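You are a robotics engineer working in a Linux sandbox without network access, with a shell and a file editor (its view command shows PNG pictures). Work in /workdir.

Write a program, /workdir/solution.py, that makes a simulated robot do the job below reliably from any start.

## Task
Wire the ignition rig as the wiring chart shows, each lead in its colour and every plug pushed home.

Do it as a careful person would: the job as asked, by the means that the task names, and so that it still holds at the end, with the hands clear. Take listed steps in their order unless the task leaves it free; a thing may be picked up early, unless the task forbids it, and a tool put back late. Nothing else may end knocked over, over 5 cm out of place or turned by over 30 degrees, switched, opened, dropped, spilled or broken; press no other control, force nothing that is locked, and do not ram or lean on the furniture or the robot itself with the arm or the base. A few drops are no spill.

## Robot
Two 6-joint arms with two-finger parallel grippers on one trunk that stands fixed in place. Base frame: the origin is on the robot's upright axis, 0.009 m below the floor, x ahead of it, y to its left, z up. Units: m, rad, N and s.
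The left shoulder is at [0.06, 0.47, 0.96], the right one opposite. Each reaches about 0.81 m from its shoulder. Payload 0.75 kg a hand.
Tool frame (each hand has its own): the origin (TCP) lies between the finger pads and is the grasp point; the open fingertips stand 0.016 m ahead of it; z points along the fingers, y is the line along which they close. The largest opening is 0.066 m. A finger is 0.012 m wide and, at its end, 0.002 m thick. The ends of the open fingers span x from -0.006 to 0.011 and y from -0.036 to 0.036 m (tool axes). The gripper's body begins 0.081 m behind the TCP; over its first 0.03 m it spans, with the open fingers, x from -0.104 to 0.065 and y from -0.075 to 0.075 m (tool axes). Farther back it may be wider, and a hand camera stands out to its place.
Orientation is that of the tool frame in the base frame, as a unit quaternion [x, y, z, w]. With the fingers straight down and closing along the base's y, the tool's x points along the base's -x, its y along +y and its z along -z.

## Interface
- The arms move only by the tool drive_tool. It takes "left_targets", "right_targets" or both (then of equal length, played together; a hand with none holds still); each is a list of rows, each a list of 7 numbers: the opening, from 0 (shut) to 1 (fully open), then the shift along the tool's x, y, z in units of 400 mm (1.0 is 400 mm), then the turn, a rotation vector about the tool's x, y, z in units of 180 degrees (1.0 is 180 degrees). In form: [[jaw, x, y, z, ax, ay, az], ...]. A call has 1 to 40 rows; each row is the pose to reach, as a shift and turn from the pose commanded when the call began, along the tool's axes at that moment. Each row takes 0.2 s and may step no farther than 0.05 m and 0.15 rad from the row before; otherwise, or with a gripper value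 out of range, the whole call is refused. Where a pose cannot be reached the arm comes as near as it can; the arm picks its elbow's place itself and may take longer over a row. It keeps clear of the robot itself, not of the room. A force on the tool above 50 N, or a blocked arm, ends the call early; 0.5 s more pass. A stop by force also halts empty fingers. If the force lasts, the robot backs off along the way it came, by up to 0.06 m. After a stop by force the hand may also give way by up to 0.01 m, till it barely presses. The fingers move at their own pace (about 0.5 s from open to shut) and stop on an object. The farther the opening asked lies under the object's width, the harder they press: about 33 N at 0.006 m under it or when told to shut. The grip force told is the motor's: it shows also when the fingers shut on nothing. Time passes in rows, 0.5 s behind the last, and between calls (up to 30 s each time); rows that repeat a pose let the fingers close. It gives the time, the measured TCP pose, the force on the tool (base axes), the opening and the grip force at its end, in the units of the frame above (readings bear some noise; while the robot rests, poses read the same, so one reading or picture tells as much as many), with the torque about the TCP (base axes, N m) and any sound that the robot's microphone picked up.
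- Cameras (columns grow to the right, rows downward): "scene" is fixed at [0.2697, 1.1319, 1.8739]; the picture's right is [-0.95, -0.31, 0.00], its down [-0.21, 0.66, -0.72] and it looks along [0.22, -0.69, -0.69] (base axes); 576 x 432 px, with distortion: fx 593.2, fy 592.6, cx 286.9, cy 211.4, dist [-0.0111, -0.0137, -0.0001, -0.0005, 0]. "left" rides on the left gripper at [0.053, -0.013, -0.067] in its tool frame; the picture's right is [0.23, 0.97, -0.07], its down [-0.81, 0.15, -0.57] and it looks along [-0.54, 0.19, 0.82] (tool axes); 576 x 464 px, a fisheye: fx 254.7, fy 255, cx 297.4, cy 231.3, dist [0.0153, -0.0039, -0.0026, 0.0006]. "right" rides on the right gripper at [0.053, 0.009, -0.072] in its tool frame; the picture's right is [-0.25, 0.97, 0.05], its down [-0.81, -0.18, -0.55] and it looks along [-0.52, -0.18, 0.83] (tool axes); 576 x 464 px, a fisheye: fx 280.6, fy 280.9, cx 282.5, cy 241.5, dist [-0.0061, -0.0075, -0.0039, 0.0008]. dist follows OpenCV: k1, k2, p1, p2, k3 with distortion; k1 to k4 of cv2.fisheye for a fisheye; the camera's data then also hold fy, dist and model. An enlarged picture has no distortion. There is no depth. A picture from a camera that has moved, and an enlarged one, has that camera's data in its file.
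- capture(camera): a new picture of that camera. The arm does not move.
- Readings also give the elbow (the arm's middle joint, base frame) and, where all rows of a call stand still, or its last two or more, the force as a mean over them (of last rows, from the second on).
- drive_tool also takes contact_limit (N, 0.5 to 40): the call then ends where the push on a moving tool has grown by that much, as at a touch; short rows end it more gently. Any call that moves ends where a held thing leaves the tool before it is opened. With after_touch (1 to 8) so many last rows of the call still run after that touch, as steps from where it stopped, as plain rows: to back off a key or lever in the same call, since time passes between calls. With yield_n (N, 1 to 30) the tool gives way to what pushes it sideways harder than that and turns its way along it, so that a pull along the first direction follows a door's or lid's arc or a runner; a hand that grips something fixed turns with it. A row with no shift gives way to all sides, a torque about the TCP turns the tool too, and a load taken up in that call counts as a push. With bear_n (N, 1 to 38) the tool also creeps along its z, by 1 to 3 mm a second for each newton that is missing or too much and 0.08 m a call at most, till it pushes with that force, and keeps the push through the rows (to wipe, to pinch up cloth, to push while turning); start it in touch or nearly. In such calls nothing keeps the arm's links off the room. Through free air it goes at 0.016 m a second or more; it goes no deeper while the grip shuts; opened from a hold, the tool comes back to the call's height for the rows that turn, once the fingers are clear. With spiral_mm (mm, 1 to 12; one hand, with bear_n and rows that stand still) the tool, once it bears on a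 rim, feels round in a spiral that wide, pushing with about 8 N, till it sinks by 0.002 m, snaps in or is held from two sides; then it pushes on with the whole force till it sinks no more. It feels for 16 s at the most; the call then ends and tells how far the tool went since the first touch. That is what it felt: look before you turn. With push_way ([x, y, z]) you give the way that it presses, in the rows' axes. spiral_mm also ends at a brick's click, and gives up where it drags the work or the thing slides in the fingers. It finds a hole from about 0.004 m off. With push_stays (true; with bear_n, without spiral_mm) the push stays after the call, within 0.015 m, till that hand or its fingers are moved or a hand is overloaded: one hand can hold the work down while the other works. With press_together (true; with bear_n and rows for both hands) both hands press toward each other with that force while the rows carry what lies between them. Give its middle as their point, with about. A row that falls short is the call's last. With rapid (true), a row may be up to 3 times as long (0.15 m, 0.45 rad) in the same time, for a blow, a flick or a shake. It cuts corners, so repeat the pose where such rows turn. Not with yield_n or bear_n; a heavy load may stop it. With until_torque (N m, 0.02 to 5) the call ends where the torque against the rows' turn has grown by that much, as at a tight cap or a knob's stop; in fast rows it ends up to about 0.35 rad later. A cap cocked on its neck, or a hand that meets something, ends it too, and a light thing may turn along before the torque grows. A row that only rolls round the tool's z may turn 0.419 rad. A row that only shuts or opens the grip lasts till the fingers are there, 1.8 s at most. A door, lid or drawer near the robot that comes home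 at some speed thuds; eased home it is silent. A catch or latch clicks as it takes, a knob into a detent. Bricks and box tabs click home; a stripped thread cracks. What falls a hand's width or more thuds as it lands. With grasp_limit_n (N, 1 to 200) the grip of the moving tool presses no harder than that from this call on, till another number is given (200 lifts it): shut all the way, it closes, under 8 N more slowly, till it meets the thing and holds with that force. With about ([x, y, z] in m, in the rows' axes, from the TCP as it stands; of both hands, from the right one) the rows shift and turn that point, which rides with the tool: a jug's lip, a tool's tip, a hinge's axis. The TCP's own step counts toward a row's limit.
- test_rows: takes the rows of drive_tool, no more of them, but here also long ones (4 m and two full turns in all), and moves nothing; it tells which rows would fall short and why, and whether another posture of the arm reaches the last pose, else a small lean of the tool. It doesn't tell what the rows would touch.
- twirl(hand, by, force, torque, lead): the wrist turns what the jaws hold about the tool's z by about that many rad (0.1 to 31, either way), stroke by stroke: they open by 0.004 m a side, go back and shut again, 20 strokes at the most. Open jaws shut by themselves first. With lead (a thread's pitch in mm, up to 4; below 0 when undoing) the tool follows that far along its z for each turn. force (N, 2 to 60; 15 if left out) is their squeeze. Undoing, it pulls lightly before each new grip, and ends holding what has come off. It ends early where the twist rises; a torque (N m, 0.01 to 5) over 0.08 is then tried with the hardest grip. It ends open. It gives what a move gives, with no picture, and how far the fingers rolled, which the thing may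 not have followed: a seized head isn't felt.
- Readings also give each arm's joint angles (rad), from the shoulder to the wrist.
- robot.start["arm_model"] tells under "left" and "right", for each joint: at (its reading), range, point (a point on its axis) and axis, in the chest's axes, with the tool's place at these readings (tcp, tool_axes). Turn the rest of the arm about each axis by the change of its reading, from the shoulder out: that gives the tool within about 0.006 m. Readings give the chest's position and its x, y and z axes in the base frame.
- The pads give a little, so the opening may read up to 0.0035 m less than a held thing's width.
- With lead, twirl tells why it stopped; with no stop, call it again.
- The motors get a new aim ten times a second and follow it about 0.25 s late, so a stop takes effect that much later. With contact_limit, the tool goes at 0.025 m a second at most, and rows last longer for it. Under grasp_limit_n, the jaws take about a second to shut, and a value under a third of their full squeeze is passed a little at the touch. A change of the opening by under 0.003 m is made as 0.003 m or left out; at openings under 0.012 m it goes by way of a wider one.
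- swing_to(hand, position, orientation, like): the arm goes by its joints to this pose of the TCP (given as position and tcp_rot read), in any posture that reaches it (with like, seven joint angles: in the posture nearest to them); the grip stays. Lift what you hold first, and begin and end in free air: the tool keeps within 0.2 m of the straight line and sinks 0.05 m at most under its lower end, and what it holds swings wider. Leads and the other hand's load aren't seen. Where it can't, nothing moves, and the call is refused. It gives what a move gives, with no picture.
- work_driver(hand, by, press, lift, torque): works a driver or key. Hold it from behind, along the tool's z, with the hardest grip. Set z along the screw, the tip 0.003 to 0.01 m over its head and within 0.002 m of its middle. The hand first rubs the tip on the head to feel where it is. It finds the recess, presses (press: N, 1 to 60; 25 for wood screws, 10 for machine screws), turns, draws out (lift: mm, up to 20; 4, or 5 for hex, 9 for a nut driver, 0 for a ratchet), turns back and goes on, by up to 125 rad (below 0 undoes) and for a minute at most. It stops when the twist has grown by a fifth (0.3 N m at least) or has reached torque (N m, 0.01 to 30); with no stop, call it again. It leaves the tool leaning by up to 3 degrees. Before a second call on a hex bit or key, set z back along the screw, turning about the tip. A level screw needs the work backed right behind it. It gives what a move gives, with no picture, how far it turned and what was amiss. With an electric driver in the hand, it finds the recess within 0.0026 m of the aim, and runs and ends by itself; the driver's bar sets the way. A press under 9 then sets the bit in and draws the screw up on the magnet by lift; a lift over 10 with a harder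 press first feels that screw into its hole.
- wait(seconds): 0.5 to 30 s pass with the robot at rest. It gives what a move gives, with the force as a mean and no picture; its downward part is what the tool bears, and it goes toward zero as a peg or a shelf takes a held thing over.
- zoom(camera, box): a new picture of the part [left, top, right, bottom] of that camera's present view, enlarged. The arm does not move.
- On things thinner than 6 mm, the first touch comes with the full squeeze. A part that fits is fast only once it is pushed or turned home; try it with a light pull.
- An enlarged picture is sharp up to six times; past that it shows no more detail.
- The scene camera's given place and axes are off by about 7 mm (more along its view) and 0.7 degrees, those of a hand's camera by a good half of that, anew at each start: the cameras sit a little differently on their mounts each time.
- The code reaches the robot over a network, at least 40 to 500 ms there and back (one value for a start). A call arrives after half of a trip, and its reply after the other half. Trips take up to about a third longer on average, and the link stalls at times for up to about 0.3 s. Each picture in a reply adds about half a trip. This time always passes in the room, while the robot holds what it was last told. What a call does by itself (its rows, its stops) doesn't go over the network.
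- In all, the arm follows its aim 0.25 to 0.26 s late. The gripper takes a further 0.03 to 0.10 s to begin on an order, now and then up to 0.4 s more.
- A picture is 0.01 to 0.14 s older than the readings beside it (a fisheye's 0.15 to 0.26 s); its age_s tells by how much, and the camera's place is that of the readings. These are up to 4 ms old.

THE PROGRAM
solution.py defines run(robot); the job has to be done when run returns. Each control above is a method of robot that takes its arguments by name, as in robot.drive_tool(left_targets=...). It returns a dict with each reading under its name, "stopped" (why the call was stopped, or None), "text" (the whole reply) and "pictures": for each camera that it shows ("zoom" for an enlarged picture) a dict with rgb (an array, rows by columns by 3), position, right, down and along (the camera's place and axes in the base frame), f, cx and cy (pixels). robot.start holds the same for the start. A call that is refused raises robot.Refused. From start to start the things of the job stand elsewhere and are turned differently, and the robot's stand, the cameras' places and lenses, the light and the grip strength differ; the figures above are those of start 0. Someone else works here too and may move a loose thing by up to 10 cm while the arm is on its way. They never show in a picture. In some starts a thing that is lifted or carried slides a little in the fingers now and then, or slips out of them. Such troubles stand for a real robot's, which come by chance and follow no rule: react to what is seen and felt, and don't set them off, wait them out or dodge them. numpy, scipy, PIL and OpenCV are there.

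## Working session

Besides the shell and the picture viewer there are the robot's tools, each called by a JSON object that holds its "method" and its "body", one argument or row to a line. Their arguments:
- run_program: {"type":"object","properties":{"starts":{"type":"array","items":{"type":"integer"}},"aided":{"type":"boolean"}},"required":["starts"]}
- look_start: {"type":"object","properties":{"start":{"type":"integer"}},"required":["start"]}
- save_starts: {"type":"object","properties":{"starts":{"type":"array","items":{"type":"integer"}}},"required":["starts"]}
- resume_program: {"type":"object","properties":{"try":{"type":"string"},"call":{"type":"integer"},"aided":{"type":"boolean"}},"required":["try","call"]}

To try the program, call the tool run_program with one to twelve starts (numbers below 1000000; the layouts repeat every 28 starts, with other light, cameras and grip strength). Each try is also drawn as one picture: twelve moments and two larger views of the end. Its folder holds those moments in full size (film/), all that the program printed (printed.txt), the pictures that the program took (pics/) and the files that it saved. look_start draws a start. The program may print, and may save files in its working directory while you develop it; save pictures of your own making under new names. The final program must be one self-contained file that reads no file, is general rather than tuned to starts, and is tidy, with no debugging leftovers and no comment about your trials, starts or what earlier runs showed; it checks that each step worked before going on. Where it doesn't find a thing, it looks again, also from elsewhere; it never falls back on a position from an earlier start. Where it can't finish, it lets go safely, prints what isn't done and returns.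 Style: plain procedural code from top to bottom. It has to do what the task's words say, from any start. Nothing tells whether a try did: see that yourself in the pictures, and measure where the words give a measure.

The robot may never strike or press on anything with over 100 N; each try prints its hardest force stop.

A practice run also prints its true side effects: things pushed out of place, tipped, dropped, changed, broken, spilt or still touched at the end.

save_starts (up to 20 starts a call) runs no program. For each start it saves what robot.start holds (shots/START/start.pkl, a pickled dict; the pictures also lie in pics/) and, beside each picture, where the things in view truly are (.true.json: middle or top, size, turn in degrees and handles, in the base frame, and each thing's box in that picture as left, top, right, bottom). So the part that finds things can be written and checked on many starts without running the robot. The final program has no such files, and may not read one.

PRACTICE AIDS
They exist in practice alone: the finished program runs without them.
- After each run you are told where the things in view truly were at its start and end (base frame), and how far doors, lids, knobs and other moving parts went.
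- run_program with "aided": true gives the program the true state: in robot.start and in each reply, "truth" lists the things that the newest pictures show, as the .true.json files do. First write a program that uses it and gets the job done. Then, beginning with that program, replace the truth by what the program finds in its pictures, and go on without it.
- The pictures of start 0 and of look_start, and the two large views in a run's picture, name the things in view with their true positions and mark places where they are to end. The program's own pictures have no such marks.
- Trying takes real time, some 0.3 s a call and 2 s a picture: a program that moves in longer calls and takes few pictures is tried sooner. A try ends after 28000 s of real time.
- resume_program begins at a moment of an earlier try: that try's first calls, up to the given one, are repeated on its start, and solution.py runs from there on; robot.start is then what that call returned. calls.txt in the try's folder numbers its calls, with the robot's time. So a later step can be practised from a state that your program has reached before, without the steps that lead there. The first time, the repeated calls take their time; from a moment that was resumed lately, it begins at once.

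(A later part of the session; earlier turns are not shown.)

```bash
cd /workdir && cat src/30_* src/40_* src/60_*
```

```text
# ---------------------------------------------------------------- pictures

def given_pose(picture):
    R = np.stack([picture["right"], picture["down"], picture["along"]], axis=1)
    return pose(Rotation.from_matrix(R).as_matrix(), picture["position"])


def look(hand, target, spread):
    """An undistorted picture toward a point; spread is the tangent of half the picture's angle."""
    lens = arms[hand]["lens"]
    camera = tool_pose(hand) @ mount_of(hand)
    ahead = placed(np.linalg.inv(camera), target)
    middle = ahead[:2] / max(ahead[2], 0.5 * length(ahead))
    size = np.array(lens["rgb"].shape[1::-1])
    half = np.full(2, spread * 0.7)
    centre = unit(middle) * np.arctan(length(middle))
    for _ in range(20):  # the box in the fisheye whose corners span the wanted square
        corners = centre + half * np.array([[-1, -1], [-1, 1], [1, -1], [1, 1]])
        flat = unit(corners) * np.tan(np.minimum(length(corners), 1.2))[:, None]
        half = half * (2 * spread / np.ptp(flat, axis=0)) ** 0.4
        centre = centre + 0.25 * (middle - (flat.min(axis=0) + flat.max(axis=0)) / 2)
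    low = np.clip((centre - half) * lens["f"] + [lens["cx"], lens["cy"]], 0, size - 40)
    high = np.clip((centre + half) * lens["f"] + [lens["cx"], lens["cy"]], low + 40, size)
    picture = job["robot"].zoom(camera=hand, box=[int(v) for v in (*low, *high)])["pictures"]["zoom"]
    return prepared(dict(rgb=picture["rgb"], f=picture["f"], centre=np.array([picture["cx"], picture["cy"]]) - 0.3,
                         pose=camera, hand=hand, q=arms[hand]["q"], opening=arms[hand]["opening"]))


def prepared(view):
    """Add the smoothed picture and its edge field (edge strength times the doubled edge angle)."""
    view["smooth"] = cv2.GaussianBlur(view["rgb"].astype(np.float32), (0, 0), 0.7)
    gx, gy = (cv2.Sobel(view["smooth"], -1, *order, scale=0.125) for order in ((1, 0), (0, 1)))
    xx, yy, xy = (gx * gx).sum(axis=2), (gy * gy).sum(axis=2), (gx * gy).sum(axis=2)
    strength = np.sqrt(xx + yy)
    view["field"] = np.dstack([xx - yy, 2 * xy]) / (strength * (strength + 12) + 1e-6)[..., None]
    return view


def pixels(view, points, camera=None):
    local = placed(np.linalg.inv(view["pose"] if camera is None else camera), points)
    return local[..., :2] / np.maximum(local[..., 2:], 1e-3) * view["f"] + view["centre"]


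def inside(view, uv, margin=2):
    return np.all((uv > margin) & (uv < np.array(view["rgb"].shape[1::-1]) - 1 - margin), axis=-1)


def sample(image, uv, border=cv2.BORDER_REPLICATE):
    return cv2.remap(image, np.clip(uv, -3e4, 3e4).astype(np.float32), None, cv2.INTER_LINEAR, borderMode=border)


def outline(view, points, tangents):
    """The pixels of points on an edge and the edge's normals in the picture."""
    uv = pixels(view, points)
    along = unit(pixels(view, points + tangents * 1e-5) - uv)
    return uv, along[:, ::-1] * [1, -1]


def outline_scores(view, uv, normals, reach):
    """How well an outline meets edges for each shift up to reach (columns, rows)."""
    ru, rv = reach
    field = cv2.split(cv2.copyMakeBorder(view["field"], rv, rv, ru, ru, cv2.BORDER_CONSTANT))
    scores = np.zeros((2 * rv + 1, 2 * ru + 1), np.float32)
    for (u, v), (a, b) in zip(np.rint(uv).astype(int), normals):
        for part, share in zip(field, (a * a - b * b, 2 * a * b)):
            cv2.scaleAdd(part[v:v + 2 * rv + 1, u:u + 2 * ru + 1], share, scores, scores)
    return scores / len(uv)


def peaks(scores, least, count, apart=5):
    """Columns and rows of the highest local maxima."""
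    rows, columns = np.nonzero((scores >= cv2.dilate(scores, np.ones((apart, apart)))) & (scores > least))
    best = np.argsort(-scores[rows, columns])[:count]
    return np.stack([columns[best], rows[best]], axis=1)


def edges_near(view, uv, normals, reach):
    """The offset along each normal to the clearest edge within reach, and that edge's strength."""
    t = np.arange(-np.ceil(2 * reach) - 2, np.ceil(2 * reach) + 3) / 2
    colours = cv2.remap(view["smooth"], (uv[:, None] + normals[:, None] * t[:, None]).astype(np.float32), None,
                        cv2.INTER_CUBIC, borderMode=cv2.BORDER_REPLICATE)
    change = colours[:, 2:] - colours[:, :-2]
    slope = length(2 * change - change.mean(axis=2, keepdims=True))
    middle = slope[:, 1:-1] * (slope[:, 1:-1] >= np.maximum(slope[:, :-2], slope[:, 2:]))
    at = (middle / (middle + 15) * (1 - 0.4 * (t[2:-2] / reach) ** 2)).argmax(axis=1) + 1
    before, top, after = (slope[np.arange(len(uv)), at + k] for k in (-1, 0, 1))
    between = np.clip(0.5 * (before - after) / np.minimum(before - 2 * top + after, -1e-3), -1, 1)
    return t[at + 1] + between * 0.5, top * (top >= np.maximum(before, after))


def outline_shift(view, uv, normals):
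    """The small shift that lays a closed outline on its edges, and how well it then fits."""
    shift = np.zeros(3)
    A = np.column_stack([normals, np.ones(len(uv))])
    for reach, slack in ((2, 1.5), (1.5, 0.7), (1.5, 0.4)):
        offset, strength = edges_near(view, uv + shift[:2] + normals * shift[2], normals, reach)
        weight = np.minimum(strength / 12, 1) / np.hypot(1, offset / slack)
        B = A.T * weight ** 2
        shift += np.linalg.solve(B @ A + np.eye(3) * 0.1, B @ offset)
    return shift[:2], weight.mean()


# ---------------------------------------------------------------- the rig
# The rig's frame lies on the bench under the middle of the row of cylinders, with x away from the
# distributor and y toward cylinder 1. Its measures are those of a rig of size 1.

SOCKETS = {name: np.array(place) / 1000 for name, place in {
    "cylinder 1": (0, 132, 108), "cylinder 2": (0, 44, 108), "cylinder 3": (0, -44, 108),
    "cylinder 4": (0, -132, 108), "far left tower": (-126.4, -24.1, 132), "far right tower": (-126.4, -68.1, 132),
    "near left tower": (-170.4, -24.1, 132), "near right tower": (-170.4, -68.1, 132),
    "centre tower": (-148.4, -46.1, 138.1), "coil tower": (-136.2, 71.6, 142.2), "coil plus": (-162.8, 94.1, 133),
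    "coil minus": (-162.8, 49.1, 133), "feed": (-148.3, 158.6, 88), "points": (-148.3, -117.7, 88)}.items()}
HOLES = {"long": 0.0063, "short": 0.0043, "bullet": 0.003}


def plug_for(socket):
    return "long" if "cylinder" in socket else "short" if "tower" in socket else "bullet"


def ring(radius, count=32):
    out = heading(np.arange(count) * 2 * np.pi / count)
    return out * radius, np.cross(UP, out)


def polygon(corners, count):
    sides = np.roll(corners, -1, axis=0) - corners
    share = (np.arange(count)[:, None] + 1) / (count + 1)
    return (corners[:, None] + sides[:, None] * share).reshape(-1, 3), np.repeat(unit(sides), count, axis=0)


def oblong(a, b):
    return polygon(np.array([[a, b, 0], [-a, b, 0], [-a, -b, 0], [a, -b, 0]]), 8)


# Flat marks by which the rig is seen: name, middle, outline and how exact (m) each is.
MARKS = [(name, place, ring(HOLES[plug_for(name)]), 0.0001) for name, place in SOCKETS.items()]
MARKS += [("label", (0, 0.1627 - 0.088 * k, 0.104), oblong(0.0131, 0.0101), 0.0001) for k in range(4)]
MARKS += [("label", (-0.1463, -0.0123, 0.1136), oblong(0.0068, 0.0054), 0.0001),
          ("label", (-0.181, 0.1586, 0.0726), oblong(0.0071, 0.0202), 0.0001)]
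MARKS += [("bolt", (x, y, 0.0227), polygon(ring(0.006, 6)[0], 4), 0.0007) for x in (-0.0744, -0.2003)
          for y in (-0.1903, 0.1903)]
MARKS += [("bolt", (x, 0.082 * k, 0.1144), polygon(ring(0.005, 6)[0], 4), 0.0007) for x in (-0.046, 0.046)
          for k in range(-2, 3)]

JOINT_PLAY = np.array([0.014, 0.002, 0.002, 0.004, 0.004, 0.004])
ERROR_SPREAD = np.array([0.02] * 3 + [0.06] * 3 + [0.005] * 2 + [0.004] * 3 + [0.007] * 3)
RIG_SPREAD = np.array([0.02, 0.02, 0.015, 0.05, 0.05])


def rig_frame(rig=None):
    x, y, z, yaw, size = job["rig"] if rig is None else rig
    return pose(about(2, yaw) * size, [x, y, z])


def on_rig(points):
    return placed(rig_frame(), points)


def bench():
    return job["rig"][2]


def size():
    return job["rig"][4]


def camera_spread(view):
    """The covariance of a calibrated camera's pose."""
    hand, q = view["hand"], view["q"]
    J = gap(tool_pose(hand, q) @ mount_of(hand), tool_pose(hand, q + np.diag(JOINT_PLAY) * 0.01) @ mount_of(hand))
    return J.T @ J * 1e4 + np.diag([0.0007] * 3 + [0.001] * 3) ** 2


def find_marks(view, spread):
    """Candidates for the marks in view: place, pixel, score, exactness (px) and the mark's number."""
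    found = []
    for number, (name, middle, (points, tangents), exact) in enumerate(MARKS):
        place = on_rig(middle)
        sight = place - view["pose"][:3, 3]
        if name in job["plugged"] or unit(sight)[2] > -0.2 or unit(sight) @ view["pose"][:3, 2] < 0.3:
            continue
        uv, normals = outline(view, on_rig(points + middle), tangents @ rig_frame()[:3, :3].T)
        if not inside(view, uv).all() or np.ptp(uv, axis=0).max() < 7:
            continue
        pixel, J = slopes(lambda d: pixels(view, place, nudged(view["pose"], d)), np.zeros(6), 1e-5)
        reach = np.clip(2.5 * np.sqrt(np.diag(J @ spread @ J.T)) + 3, 0, 150).astype(int)
        scores = outline_scores(view, uv, normals, reach)
        for peak in peaks(scores, 0.25, 3 if reach.max() > 8 else 1):
            shift, fit = outline_shift(view, uv + peak - reach, normals)
            if fit > 0.45:
                found.append((place, pixel + peak - reach + shift, scores[peak[1], peak[0]],
                              np.hypot(0.3, exact * view["f"] / length(sight)), number))
    return [np.array(column) for column in zip(*found)]


def agreeing_marks(misses, J, scores, exact, numbers, spread):
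    """The best set of candidates that one camera pose explains, gathered greedily from several seeds."""
    best, best_gain = [], 0
    noise = np.eye(2) * exact[:, None, None] ** 2
    for seed in np.argsort(-scores)[:12]:
        d, P, chosen, total = np.zeros(6), spread, [], 0
        while True:
            S = J @ P @ np.swapaxes(J, 1, 2) + noise
            miss = misses - J @ d
            unlikely = np.einsum("ni,nij,nj->n", miss, np.linalg.inv(S), miss)
            gain = 16 * scores - 0.5 * unlikely - 0.5 * np.log(np.linalg.det(S))
            gain[np.isin(numbers, numbers[chosen]) | (unlikely > 12)] = -99
            k = gain.argmax() if chosen else seed
            if chosen and gain[k] < 0:
                break
            K = P @ J[k].T @ np.linalg.inv(S[k])
            d, P, total = d + K @ miss[k], P - K @ J[k] @ P, total + gain[k]
            chosen.append(k)
        if total > best_gain:
            best, best_gain = chosen, total
    return best


def locate(view, spread=None):
    """Correct a view's camera pose by the rig's marks; gives the names of the marks that were used."""
    spread = camera_spread(view) if spread is None else spread
    start, search = view["pose"], spread
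    for slack in (2.5, 0.5):
        candidates = find_marks(view, search)
        if candidates:
            places, uv, scores, exact, numbers = candidates
            expected, J = slopes(lambda d: pixels(view, places, nudged(view["pose"], d)), np.zeros(6), 1e-5)
            chosen = agreeing_marks(uv - expected, J, scores, exact + slack, numbers, search)
        if not candidates or not chosen:
            view["pose"] = start
            return []
        d = gap(start, view["pose"])
        for _ in range(5):
            expected, J = slopes(lambda d: pixels(view, places[chosen], nudged(start, d)), d, 1e-5)
            miss = uv[chosen] - expected
            weight = 1 / (exact[chosen] ** 2 + np.minimum(length(miss), 6) ** 2 / 3)
            sureness = np.einsum("n,nia,nib->ab", weight, J, J)
            search = np.linalg.inv(sureness + np.linalg.inv(spread))
            d = d + search @ (np.einsum("n,nia,ni->a", weight, J, miss) - np.linalg.solve(spread, d))
        view.update(pose=nudged(start, d), sureness=sureness)
        search = np.linalg.inv(sureness / 25 + np.linalg.inv(spread))
    return [MARKS[k][0] for k in numbers[chosen]]


def spot_rig(view):
    """The rig's rough place and turn, from its two blue covers."""
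    cell = 0.004
    X, Y = np.meshgrid(np.arange(0.25, 0.95, cell), np.arange(-0.5, 0.5, cell), indexing="ij")
    colour = sample(view["smooth"], pixels(view, np.dstack([X, Y, X * 0 + bench() + 0.105])), cv2.BORDER_CONSTANT)
    blue = np.clip((colour[..., 2] - colour[..., 0]) / (colour.sum(axis=2) + 60), -0.02, 0.15)
    u, v = np.mgrid[-60:61, -60:61] * cell
    found = []
    for yaw in np.radians(np.arange(-60, 61, 2)):
        x, y = np.abs(u * np.cos(yaw) + v * np.sin(yaw)), np.abs(v * np.cos(yaw) - u * np.sin(yaw))
        covers, around = (x > 0.03) & (x < 0.06) & (y < 0.167), (x < 0.09) & (y < 0.2)
        scores = cv2.filter2D(blue, -1, (covers - around * covers.sum() / around.sum()).astype(np.float32))
        found.append((scores.max(), X.flat[scores.argmax()], Y.flat[scores.argmax()], yaw))
    _, x, y, yaw = max(found)
    return np.array([x, y, bench(), yaw, 1.0])


def camera_on_rig(hand, q, unknowns):
    """The camera's pose in the frame of a rig of size 1, for the unknowns of the calibration."""
    errors = unknowns[5:19] if hand == "left" else unknowns[19:]
    T = np.linalg.inv(rig_frame(unknowns[:5])) @ tool_pose(hand, q, errors) @ mount_of(hand, errors)
    return pose(T[..., :3, :3] * unknowns[4], T[..., :3, 3])


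def calibrate(view):
    """Add a view of the rig to the fit of the rig's place and size and of both arms' errors."""
    hand = view["hand"]
    x = np.concatenate([job["rig"], arms["left"]["errors"], arms["right"]["errors"]])
    expected, before = camera_on_rig(hand, view["q"], x), view["pose"]
    _, J = slopes(lambda x: gap(expected, camera_on_rig(hand, view["q"], x)), x, 1e-6)
    if len(locate(view, camera_spread(view) + 1.5 * J @ job["doubt"] @ J.T)) < 10:
        return False
    noise = camera_spread(view) / 4 + np.linalg.inv(view["sureness"])
    job["sightings"].append((hand, view["q"], nudged(expected, gap(before, view["pose"]) / ([size()] * 3 + [1] * 3)),
                             np.linalg.inv(np.linalg.cholesky(noise))))
    groups = [(h, *map(np.array, zip(*[s[1:] for s in job["sightings"] if s[0] == h])))
              for h in HANDS if any(s[0] == h for s in job["sightings"])]

    def misses(x):
        return np.concatenate([np.einsum("nij,nj->ni", W, gap(seen, camera_on_rig(h, q, x)))
                               for h, q, seen, W in groups])

    prior = 1 / np.concatenate([RIG_SPREAD, ERROR_SPREAD, ERROR_SPREAD]) ** 2
    for round_ in range(4):
        miss, J = slopes(misses, x, 1e-6)
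        weight = 1 / (1 + (length(miss) / 4) ** 2 * (round_ > 0))
        job["doubt"] = np.linalg.inv(np.einsum("n,nia,nib->ab", weight, J, J) + np.diag(prior))
        x = x - job["doubt"] @ (np.einsum("n,nia,ni->a", weight, J, miss) + prior * (x - np.pad(job["spotted"], (0, 28))))
    job["rig"], arms["left"]["errors"], arms["right"]["errors"] = x[:5], x[5:19], x[19:]
    return True


# ---------------------------------------------------------------- getting ready

def gaze(hand, eye, target, back):
    """The tool pose whose camera stands at eye and sees the target past the fingertips."""
    R = axes(np.asarray(target) - eye, back) @ about(1, 0.2)
    return pose(R, eye - R @ mount_of(hand)[:3, 3])


def rest_posture(hand):
    return joints_for(hand, pose(axes(-UP, [-1, 0, 0]), [0.33, 0.42 * SIDE[hand], 1.1]))


def begin(robot):
    """Take over both arms from where they start."""
    start = robot.start
    job.clear()
    job.update(robot=robot, rig=np.array([0.55, 0, 0.74, 0, 1]), plugged={}, sightings=[], sockets=[],
               leads=np.zeros((0, 3)),
               doubt=np.diag(np.concatenate([RIG_SPREAD, ERROR_SPREAD, ERROR_SPREAD]) ** 2))
    for hand in HANDS:
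        model, lens = start["arm_model"][hand], start["pictures"][hand]
        arms[hand] = dict(shoulder=np.round(np.add(start["chest position"], model["point"][1]), 3), lens=lens,
                          range=np.array(model["range"])[JOINTS], errors=np.zeros(14), trim=np.zeros((2, 6)),
                          jaw=JAW_SPAN, holds=None)
    take_readings(start)
    for hand in HANDS:
        arms[hand]["mount"] = np.linalg.inv(tool_pose(hand)) @ given_pose(arms[hand]["lens"])
    for hand in HANDS:
        swing(hand, rest_posture(hand))


def find_rig():
    """Look over the bench, from several places if need be, until the rig is recognised."""
    for hand, eye in (("left", (0.33, 0.1, 1.17)), ("right", (0.33, -0.1, 1.17)), ("left", (0.42, 0.25, 1.2)),
                      ("right", (0.42, -0.25, 1.2))):
        target = np.array([0.52, eye[1] / 3, 0.85])
        move({OTHER[hand]: rest_posture(OTHER[hand])})
        move_to(hand, gaze(hand, np.array(eye), target, [-1, 0, 0]))
        view = look(hand, target, 1.0)
        job["rig"] = job["spotted"] = spot_rig(view)
        if calibrate(view):
            return
    raise Trouble("the rig was not found")


def calibrate_arm(hand):
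    """Look at the rig with the wrist turned in many ways."""
    s = SIDE[hand]
    move({OTHER[hand]: rest_posture(OTHER[hand])})
    good = 0
    for x, y, z, back in ((0.3, 0.05, 1.08, 2.2), (0.22, 0.15, 1.02, 3.3), (0.32, 0.3, 1.05, 3.2),
                          (0.45, 0.33, 1.1, 1.6), (0.53, 0.2, 1.12, 0.9), (0.45, 0.1, 1.14, 0.4),
                          (0.4, 0.1, 1.12, 2.0), (0.36, 0.1, 1.1, 4.0), (0.27, 0.2, 1.12, 2.6),
                          (0.4, 0.25, 1.15, 2.4), (0.25, 0.0, 1.1, 3.0), (0.48, 0.25, 1.15, 1.3)):
        target = on_rig([-0.09, 0.02 * s, 0.1])
        T = gaze(hand, np.array([x, y * s + target[1] / 2, z]), target, heading(back * s))
        if good < 8 and ease_of(hand, joints_for(hand, T)) > 0:
            move_to(hand, T)
            good += calibrate(look(hand, target, 0.75))
    if good < 4:
        raise Trouble("the %s arm could not be calibrated" % hand)
```

```bash
cd /workdir && cat src/50_* src/55_*
```

```text
# ---------------------------------------------------------------- seeing plugs
# A plug's frame has its origin at the tip of the pin and its z axis pointing out of the pin.

PLUGS = {kind: dict(zip(("pin", "pin radius", "length", "radius", "end radius"), np.array(measures) / 1000))
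         for kind, measures in {"long": (27.65, 5.87, 60.45, 11.65, 4.75), "short": (14.25, 3.77, 49.3, 9.0, 4.8),
                                "bullet": (12.2, 2.5, 41.1, 8.15, 3.25)}.items()}
TINTS = {"black": (0.02, 0.07), "red": (0.75, 0.05), "blue": (-0.3, -0.33), "yellow": (0.22, 0.85),
         "green": (-0.5, 0.5), "wood": (0.13, 0.37)}  # the logarithms of red / green and of green / blue


def measure(kind, name):
    return PLUGS[kind][name] * size()


def profile(kind):
    """The corners of a plug's outline: how far each lies behind the tip, and its radius."""
    pin, pin_radius, end, radius, end_radius = PLUGS[kind].values()
    grooves = [(pin + 0.0042 + 0.00255 * k, radius - 0.00062 * (k % 2)) for k in range(7)]
    return size() * np.array([(0, 0), (1e-6, pin_radius / 2), (0.00205, pin_radius), (pin, pin_radius),
                              (pin + 1e-6, radius - 0.0007), (pin + 0.001, radius), *grooves, (end - 0.0081, radius),
                              (end, end_radius), (end + 1e-6, end_radius - 0.0013), (end + 1e-5, end_radius - 0.0013)])


def silhouette(kind, eye, step):
    """Points and tangents of a plug's outline as seen from eye, all in the plug's frame."""
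    back, radius = profile(kind).T
    away, toward = np.hypot(eye[0], eye[1]), np.arctan2(eye[1], eye[0])
    flare = np.diff(radius) / np.diff(back)
    limb = (radius[:-1] - flare * (back[:-1] + eye[2])) / away  # a face is seen where cos(angle) > limb
    at = np.arange(step / 2, back[-1], step)
    face = np.searchsorted(back, at) - 1
    at, face = (np.tile(v[np.abs(limb[face]) < 1], 2) for v in (at, face))
    out = heading(toward + np.arccos(limb[face]) * np.repeat([1, -1], len(at) // 2))
    points = [out * np.interp(at, back, radius)[:, None] - UP * at[:, None]]
    tangents = [out * flare[face, None] - UP]
    for k in range(1, len(back) - 1):
        angle = np.linspace(-np.pi, np.pi, int(2 * np.pi * radius[k] / step) + 4, endpoint=False)
        seen_before, seen_after = np.cos(angle) > limb[k - 1], np.cos(angle) > limb[k]
        rim = (seen_before != seen_after) & (flare[k] < flare[k - 1])
        if max(abs(flare[k - 1]), abs(flare[k])) < 100:
            rim &= np.abs(np.cos(angle)) < 0.6
        out = heading(toward + angle[rim | (seen_before & seen_after & (flare[k] - flare[k - 1] > 100))])
        points.append(out * radius[k] - UP * back[k])
        tangents.append(np.cross(UP, out))
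    points, tangents = np.vstack(points), np.vstack(tangents)
    ray = points[:, None] + unit(eye - points)[:, None] * np.arange(0.001, 0.03, 0.001)[:, None]
    room = length(ray[..., :2]) - np.interp(-ray[..., 2], back, radius, left=0)
    seen = room.min(axis=1) > -0.00005
    return points[seen], tangents[seen]


def behind_fingers(view, points):
    """Which points the fingers of the hand that took a view hide from it."""
    mount = mount_of(view["hand"])
    rays = placed(mount @ np.linalg.inv(view["pose"]), points) - mount[:3, 3]
    share = (np.sign(rays[:, 1]) * (view["opening"] / 2 + 0.0005) - mount[1, 3]) / (rays[:, 1] + 1e-12)
    x, _, z = (mount[:3, 3] + rays * share[:, None]).T
    return (share > 0) & (share < 1) & (z < 0.017) & (np.abs(x - 0.002) < 0.016 - 0.37 * z)


def plug_outline(view, kind, T, step):
    points, tangents = silhouette(kind, placed(np.linalg.inv(T), view["pose"][:3, 3]), step)
    uv, normals = outline(view, placed(T, points), tangents @ T[:3, :3].T)
    keep = inside(view, uv) & ~behind_fingers(view, placed(T, points))
    return points[keep], uv[keep], normals[keep]


def fit_plug(views, kind, T, spread, reach=0.003, expected=None):
    """Lay a plug's outline on the edges in some views; gives its pose and the share of the outline that fits."""
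    expected = T if expected is None else expected
    prior = np.linalg.inv(spread)
    for round_, narrowing in enumerate((1, 1, 0.8, 0.6, 0.45, 0.3, 0.2, 0.1, 0, 0)):
        A, b, fits = prior, prior @ gap(T, expected), []
        for view in views:
            per_metre = view["f"] / length(T[:3, 3] - view["pose"][:3, 3])
            points, uv, normals = plug_outline(view, kind, T, np.clip(2 / per_metre, 0.0006, 0.0012))
            if len(uv) < 15:
                return T, 0.0
            span = max(reach * narrowing * per_metre, 2)
            offset, strength = edges_near(view, uv, normals, span)
            weight = np.minimum(strength / 8, 1) / (1 + (offset / (0.5 * span)) ** 2) ** 2 / (0.5 * span) ** 2
            if round_ == 0:
                scores = cv2.GaussianBlur(outline_scores(view, uv, normals, [int(span)] * 2), (0, 0), span / 8)
                offset, weight = normals @ (np.array(cv2.minMaxLoc(scores)[3]) - int(span)), 1 / span
            _, J = slopes(lambda d: np.sum(pixels(view, placed(nudged(T, d), points)) * normals, axis=1),
                          np.zeros(6), 1e-6)
            A, b = A + (J.T * weight) @ J, b + (J.T * weight) @ offset
            fits.append(np.mean((np.abs(offset) < 0.6 + 0.0001 * per_metre) * np.clip(strength / 4 - 0.5, 0, 1)))
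        T = nudged(T, np.linalg.solve(A, b))
    return T, min(fits)


def spread_of(T, shift, turn):
    """The covariance of a pose, in its own axes, from spreads along and about the base's axes."""
    R = np.kron(np.eye(2), T[:3, :3])
    return R.T @ np.diag(np.concatenate([np.broadcast_to(shift, 3), np.broadcast_to(turn, 3)]) ** 2) @ R


def tint_at(view, T, behind):
    """The name of the colour on a plug's axis, at some distances behind its tip."""
    rgb = sample(view["smooth"], pixels(view, placed(T, -UP * np.reshape(behind, (-1, 1))))[None])[0]
    tint = np.median(-np.diff(np.log(rgb + 3), axis=1), axis=0)
    return min(TINTS, key=lambda name: length(tint - TINTS[name]))


def colour_of(view, kind, T):
    """The colour of a plug's lead, or None if the colours are not those of such a plug."""
    end = measure(kind, "length")
    body = tint_at(view, T, np.linspace(measure(kind, "pin") + 0.005, end - 0.008, 7))
    if kind == "bullet":
        return body if body in ("yellow", "green") else None
    lead = tint_at(view, T, end + np.linspace(0.004, 0.011, 5))
    return lead if body == "black" and lead in (("red", "blue") if kind == "short" else ("red",)) else None


def turned_view(view, R, f):
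    """The same picture as a camera with the axes R and the focal length f would have taken it."""
    rays = np.array([[*((np.array(corner) * view["rgb"].shape[1::-1] - view["centre"]) / view["f"]), 1]
                     for corner in ((0, 0), (0, 1), (1, 0), (1, 1))]) @ view["pose"][:3, :3].T @ R
    corners = np.clip(rays[:, :2] / np.maximum(rays[:, 2:], 0.01), -1.3, 1.3) * f
    columns, rows = np.maximum(np.ptp(corners, axis=0).astype(int), 100)
    grid = np.dstack([*np.meshgrid(np.arange(columns), np.arange(rows)), np.full((rows, columns), f)])
    uv = pixels(view, (grid + [*corners.min(axis=0), 0]) @ R.T + view["pose"][:3, 3])
    rgb = sample(cv2.GaussianBlur(view["rgb"], (0, 0), 0.45 * view["f"] / f), uv)
    turned = prepared(dict(rgb=rgb, f=f, centre=-corners.min(axis=0), pose=pose(R, view["pose"][:3, 3])))
    turned["field"] *= inside(view, uv)[..., None]
    return turned


def likely_plugs(flat, kind, guesses, count):
    """Slide each guessed pose across a view; gives the poses whose outlines meet the most edges."""
    found = []
    for T in guesses:
        points, tangents = silhouette(kind, placed(np.linalg.inv(T), flat["pose"][:3, 3]), 0.002)
        uv, normals = outline(flat, placed(T, points), tangents @ T[:3, :3].T)
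        reach = np.array(flat["rgb"].shape[1::-1]) // 2
        middle = np.rint(uv.mean(axis=0))
        scores = outline_scores(flat, uv - middle + reach, normals, reach)
        depth = placed(np.linalg.inv(flat["pose"]), placed(T, points.mean(axis=0)))[2]
        for peak in peaks(scores, 0.15, 12, 9):
            found.append((scores[peak[1], peak[0]], peak,
                          shifted(T, flat["pose"][:3, :2] @ (peak - middle) * depth / flat["f"])))
    chosen = []
    for _, peak, T in sorted(found, key=lambda item: -item[0]):
        if len(chosen) < count and sum(length(peak - other) < 10 for other, _ in chosen) < 3 and colour_of(flat, kind, T):
            chosen.append((peak, T))
    return [T for _, T in chosen]


def grip_point(plug):
    return placed(plug["pose"], -UP * (measure(plug["kind"], "pin") + measure(plug["kind"], "length") - 0.004) / 2)


def distinct(plugs):
    """The best of each group of sightings of one plug."""
    kept = []
    for plug in sorted(plugs, key=lambda plug: -plug["fit"]):
        if all(length(grip_point(plug) - grip_point(other)) > 0.016 for other in kept):
            kept.append(plug)
    return kept


def plugs_on_bench(view, kinds):
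    """The plugs that lie on the bench in a view from above."""
    eye = view["pose"][:3, 3]
    flat = turned_view(view, axes(-UP, view["pose"][:3, 0]), (eye[2] - bench()) / 0.0015)
    plugs = []
    for kind in kinds:
        below = np.array([eye[0], eye[1], bench() + measure(kind, "radius") - 0.001])
        guesses = [pose(axes(way, UP), below + way * 0.025) for way in heading(np.radians(np.arange(0, 360, 9)))]
        for T in likely_plugs(flat, kind, guesses, 14):
            T, fit = fit_plug([view], kind, T, spread_of(T, (0.01, 0.01, 0.005), (0.08, 0.08, 0.2)), 0.004)
            if fit > 0.55 and colour_of(view, kind, T):
                plugs.append(dict(kind=kind, colour=colour_of(view, kind, T), pose=T, fit=fit))
    return distinct(plugs)


def plug_in_air(view, kind, colour, near):
    """The plug that hangs near a place, or None."""
    eye = view["pose"][:3, 3]
    R = axes((near - eye) * [1, 1, 0], UP)
    flat = turned_view(view, R, min((near - eye) @ R[:, 2] / 0.0014, view["f"]))
    ways = [unit(R @ [-1, aside, away]) for aside in np.tan(np.radians(np.arange(-50, 51, 10))) for away in (-0.5, 0, 0.5)]
    guesses = [pose(axes(way, R[:, 2]), eye + (near - eye) * 1.13 ** k + way * 0.025) for way in ways for k in range(-4, 4)]
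    plugs = []
    for T in likely_plugs(flat, kind, guesses, 12):
        T, fit = fit_plug([view], kind, T, spread_of(T, 0.03, 0.3))
        if fit > 0.55 and colour_of(view, kind, T) == colour and not in_socket(T) and T[2, 3] > bench() + 0.05:
            plugs.append(dict(kind=kind, colour=colour, pose=T, fit=fit))
    return max(plugs, key=lambda plug: plug["fit"], default=None)


def seat_of(socket):
    """The pose of a plug that is home in a socket."""
    return pose(axes(-UP, [1, 0, 0]), on_rig(SOCKETS[socket]) - UP * measure(plug_for(socket), "pin"))


def in_socket(T):
    return any(length(T[:3, 3] - seat_of(socket)[:3, 3]) < 0.03 for socket in job["plugged"])


def fit_thoroughly(view, kind, T, spread, reach, leans=(0, -0.12, 0.12)):
    """Fit a plug from several leans toward the camera, which one view tells least well."""
    middle = placed(T, -UP * 0.025)
    across = unit(np.cross(T[:3, 2], middle - view["pose"][:3, 3]))
    starts = [pose(R, middle - R @ middle) @ T for R in rotation(np.outer(leans, across))]
    found, _ = max((fit_plug([view], kind, start, spread, reach, T) for start in starts), key=lambda item: item[1])
    return fit_plug([view], kind, found, spread, 0.001, T)


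# ---------------------------------------------------------------- keeping clear

# The rig's parts as upright blocks: middle x and y, half length and width, radius of the corners, top.
BLOCKS = np.array([(-67.5, 0, 143, 201, 0, 22), (0, 0, 67, 187, 0, 104), (46, 0, 14, 180, 0, 114),
                   (-46, 0, 14, 180, 0, 114), (-162.5, 158.6, 32, 25, 0, 73), (-148.4, 71.6, 0, 0, 37, 120),
                   (-148.4, -46.1, 0, 0, 43, 114), (-198, -46.1, 10, 17, 0, 72), (-148.4, -108, 10, 20, 0, 70),
                   *[(x * 1000, y * 1000, 0, 0, 8, z * 1000) for x, y, z in SOCKETS.values()]]) / 1000

# Balls (x, y, z and radius) that fill a finger, with y counted from its pad, and the rest of the hand.
FINGER = np.array([(-4, 1.5, 14, 2.5), (2.5, 1.5, 14, 2.5), (9, 1.5, 14, 2.5), (-7, 2.5, 5, 3.5), (2, 2.5, 5, 3.5),
                   (11, 2.5, 5, 3.5), (-10, 3, -6, 4.5), (2, 4, -6, 5), (13, 3, -6, 4.5), (-14, 4, -19, 6),
                   (1, 6, -19, 7), (16, 4, -19, 6), (-18, 5, -33, 8), (0, 8, -33, 10), (19, 5, -33, 8),
                   (-21, 8, -47, 11), (0, 10, -47, 13), (21, 8, -47, 11), (-14, 10, -63, 18), (14, 10, -63, 18)]) / 1000
PALM = np.array([*[(x, y, -89, 18) for x in (-6, 6) for y in range(-64, 65, 16)], (-45, 0, -125, 24),
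                 *[(x, y, z, 19) for x, z in ((-72, -120), (-100, -112), (-108, -132)) for y in (-9, 9)],
                 (32, 0, -100, 16), (0, 0, -125, 38), (0, 0, -160, 36), (0, 0, -200, 42)]) / 1000


def balls(hand, q):
    """Middles and radii of the balls that fill an arm, its hand and its camera."""
    elbow, wrist, _ = chain(hand, q + arms[hand]["errors"][:6])
    finger = FINGER + [0, max(arms[hand]["jaw"], arms[hand]["opening"]) / 2, 0, 0]
    parts = np.vstack([finger, finger * [1, -1, 1, 1], PALM, [*placed(mount_of(hand), -UP * 0.013), 0.017]])
    forearm = wrist[..., None, :] + (elbow - wrist)[..., None, :] * np.linspace(0.12, 1, 8)[:, None]
    return np.concatenate([placed(tool_pose(hand, q), parts[:, :3]), forearm], axis=-2), np.append(parts[:, 3], [0.042] * 8)


def room_at(points):
    """How far points are from the bench, the rig, its plugs, the chart and the robot's trunk."""
    plugs = [(*SOCKETS[name][:2], 0, 0, plug["radius"], SOCKETS[name][2] + plug["length"] - plug["pin"] - 0.004)
             for name in job["plugged"] for plug in [PLUGS[plug_for(name)]]]
    blocks = np.vstack([BLOCKS, *plugs]) * size()
    local = (points - job["rig"][:3]) @ about(2, job["rig"][3])
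    x, y, z = np.moveaxis(local, -1, 0)
    chart = np.maximum.reduce([0.11 - x + 0.25 * z, -y, z - 0.33])
    trunk = np.maximum(points[..., 0] - 0.17, points[..., 2] - 0.86)
    room = np.minimum(np.minimum.reduce([z, chart, trunk]), 0.09)
    near = (z < 0.27) & (np.abs(y) < 0.3) & (np.abs(x + 0.07) < 0.25)
    beside = length(np.maximum(np.abs(local[near][:, None, :2] - blocks[:, :2]) - blocks[:, 2:4], 0)) - blocks[:, 4]
    above = z[near][:, None] - blocks[:, 5]
    away = np.hypot(np.maximum(beside, 0), np.maximum(above, 0)) + np.minimum(np.maximum(beside, above), 0)
    room[near] = np.minimum(room[near], away.min(axis=1))
    return room


def apart(middles, radii, others, other_radii):
    """The least distance between two sets of balls."""
    squares = (np.sum(middles ** 2, axis=-1)[..., None] + np.sum(others ** 2, axis=-1)[..., None, :]
               - 2 * middles @ np.swapaxes(others, -1, -2))
    return np.min(np.sqrt(np.abs(squares)) - radii[:, None] - other_radii, axis=(-1, -2), initial=1.0)


def room_for(hand, q):
    middles, radii = balls(hand, q)
    return (room_at(middles) - radii).min(axis=-1)


def held_pose(hand, q=None):
    return tool_pose(hand, q) @ arms[hand]["holds"]["pose"]


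def lead_ends(postures):
    """Where the lead in work leaves its plugs, for those that are in a hand or in a socket."""
    ends = [placed(held_pose(hand, postures[hand]), -UP * measure(arms[hand]["holds"]["kind"], "length"))
            for hand in HANDS if arms[hand]["holds"]]
    return ends + [on_rig(SOCKETS[name] + UP * 0.033) for name in job["sockets"] if name in job["plugged"] and ends]


def room_for_both(postures, hands=None):
    """The room that the arms have from things and from each other, and the slack of the lead they hold."""
    hands = hands or list(postures)
    rooms = [room_for(hand, postures[hand]) for hand in hands]
    rooms += [room_at(held_pose(hand, postures[hand])[..., None, :3, 3])[..., 0] for hand in hands if arms[hand]["holds"]]
    postures = {hand: postures.get(hand, arms[hand]["q"]) for hand in HANDS}
    rooms.append(apart(*balls("left", postures["left"]), *balls("right", postures["right"])) - 0.005)
    ends = lead_ends(postures)
    if len(ends) == 2:
        rooms.append(job["span"] - length(ends[0] - ends[1]))
    return np.minimum.reduce(np.broadcast_arrays(*rooms))


def room_from_leads(hand, q):
    middles, radii = balls(hand, q)
    if arms[hand]["holds"]:
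        middles = np.concatenate([middles, placed(held_pose(hand, q), -UP * [[0.005], [0.025]])], axis=-2)
        radii = np.append(radii, [0.005, 0.01])
    return apart(middles, radii, job["leads"], 0.004)


def hanging_place(hand, q=None):
    """About where a lead's free plug hangs."""
    T = held_pose(hand, q)
    out = -T[..., :3, 2] * (0.05 if arms[hand]["holds"]["kind"] == "bullet" else 0.11)
    return placed(T, -UP * 0.03) + out * [1, 1, 0.5] - UP * (job["span"] + 0.01)


def room_below(hand, q):
    """The room that the rig and its leads leave round a lead that hangs from a hand."""
    points = hanging_place(hand, q)[..., None, :] + UP * np.arange(-0.03, 0.2, 0.05)[:, None]
    points[..., 2] = np.maximum(points[..., 2], bench() + 0.08)
    return np.minimum(room_at(points).min(axis=-1), apart(points, np.zeros(5), job["leads"], 0))


def route_cost(stops):
    """What a route through these postures costs: a little for its length and much for any lack of room."""
    ways = {hand: np.vstack([way_between(hand, a[hand], b[hand], np.linspace(0, 1, 25))
                             for a, b in zip(stops, stops[1:])]) for hand in stops[0]}
    room = room_for_both(ways)
    cost = 500 * max(min(0.02, room[0], room[-1]) - 0.002 - room.min(), 0)
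    for hand, way in ways.items():
        steps = length(np.diff(tool_pose(hand, way)[:, :3, 3], axis=0)) + 0.05 * length(np.diff(way, axis=0))
        cost += steps @ (1 + 300 * np.maximum(0.03 - room_from_leads(hand, way[1:]), 0))
        if arms[hand]["holds"] and len(lead_ends(dict.fromkeys(HANDS))) == 1:
            cost += steps @ (100 * np.maximum(0.06 - room_below(hand, way[1:]), 0))
    return cost, room.min() > min(0.006, room[0] - 0.002, room[-1] - 0.002)


def travel(goals, pace=1.0):
    """Take one hand or both to these postures by a route that keeps clear of things."""
    start = {hand: arms[hand]["q"] for hand in goals}
    best = [start, goals]
    cost, clear = route_cost(best)
    direct = sum(length(gap(tool_pose(hand), tool_pose(hand, q))[:3]) + 0.05 * length(q - start[hand])
                 for hand, q in goals.items())
    random = np.random.default_rng(0)
    for attempt in range(400):
        if clear and cost < direct * 1.1 + 0.02 + attempt * 0.005:
            break
        stops, scatter = best[1:-1], 0.03
        if attempt % 2 == 0 or not stops:
            stops, scatter = [{hand: way_between(hand, start[hand], q, [np.clip(share + random.normal(0, 0.15), 0, 1)])[0]
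                               for hand, q in goals.items()} for share in ([0.5], [0.15, 0.85])[attempt % 4 // 2]], 0.07
        stops = [{hand: joints_for(hand, shifted(tool_pose(hand, q), random.normal(UP * (scatter - 0.03) * 1.5, scatter)))
                  for hand, q in stop.items()} for stop in stops]
        if all(ease_of(hand, q) > 0 for stop in stops for hand, q in stop.items()):
            other_cost, other_clear = route_cost([start, *stops, goals])
            if other_cost < cost:
                best, cost, clear = [start, *stops, goals], other_cost, other_clear
    if not clear:
        raise Trouble("no clear way was found for the arms")
    for stop in best[1:]:
        move(stop, pace)


def merits(hand, poses, least):
    """Postures for choices (first axis) of several stages (second axis), and how good each choice is."""
    q = joints_for(hand, poses)
    ease = ease_of(hand, q).min(axis=1)
    merit = np.full(len(q), -np.inf)
    able = (ease > 0) & (np.ptp(q, axis=1).max(axis=1) < 1.5)
    if able.any():
        room = (room_for(hand, q[able]) - least).min(axis=1)
        merit[able] = np.where(room > 0, 3 * room / (np.abs(room) + 0.005) + np.minimum(ease[able], 0.35) * 4
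                               + 40 * np.minimum(room_from_leads(hand, q[able]), 0.03).mean(axis=1)
                               - 0.1 * length(q[able, 0] - arms[hand]["q"]), -np.inf)
    return q, merit


def from_other_arm(hand, q):
    """What it takes from the merit of some choices that they come near the other arm."""
    room = apart(*balls(hand, q), *balls(OTHER[hand], arms[OTHER[hand]]["q"])).min(axis=1)
    return np.where(room > 0.015, 60 * np.minimum(room - 0.04, 0), -np.inf)


def best_of(merit, what):
    if not np.isfinite(merit).any():
        raise Trouble("there is no room to " + what)
    return merit.argmax()
```

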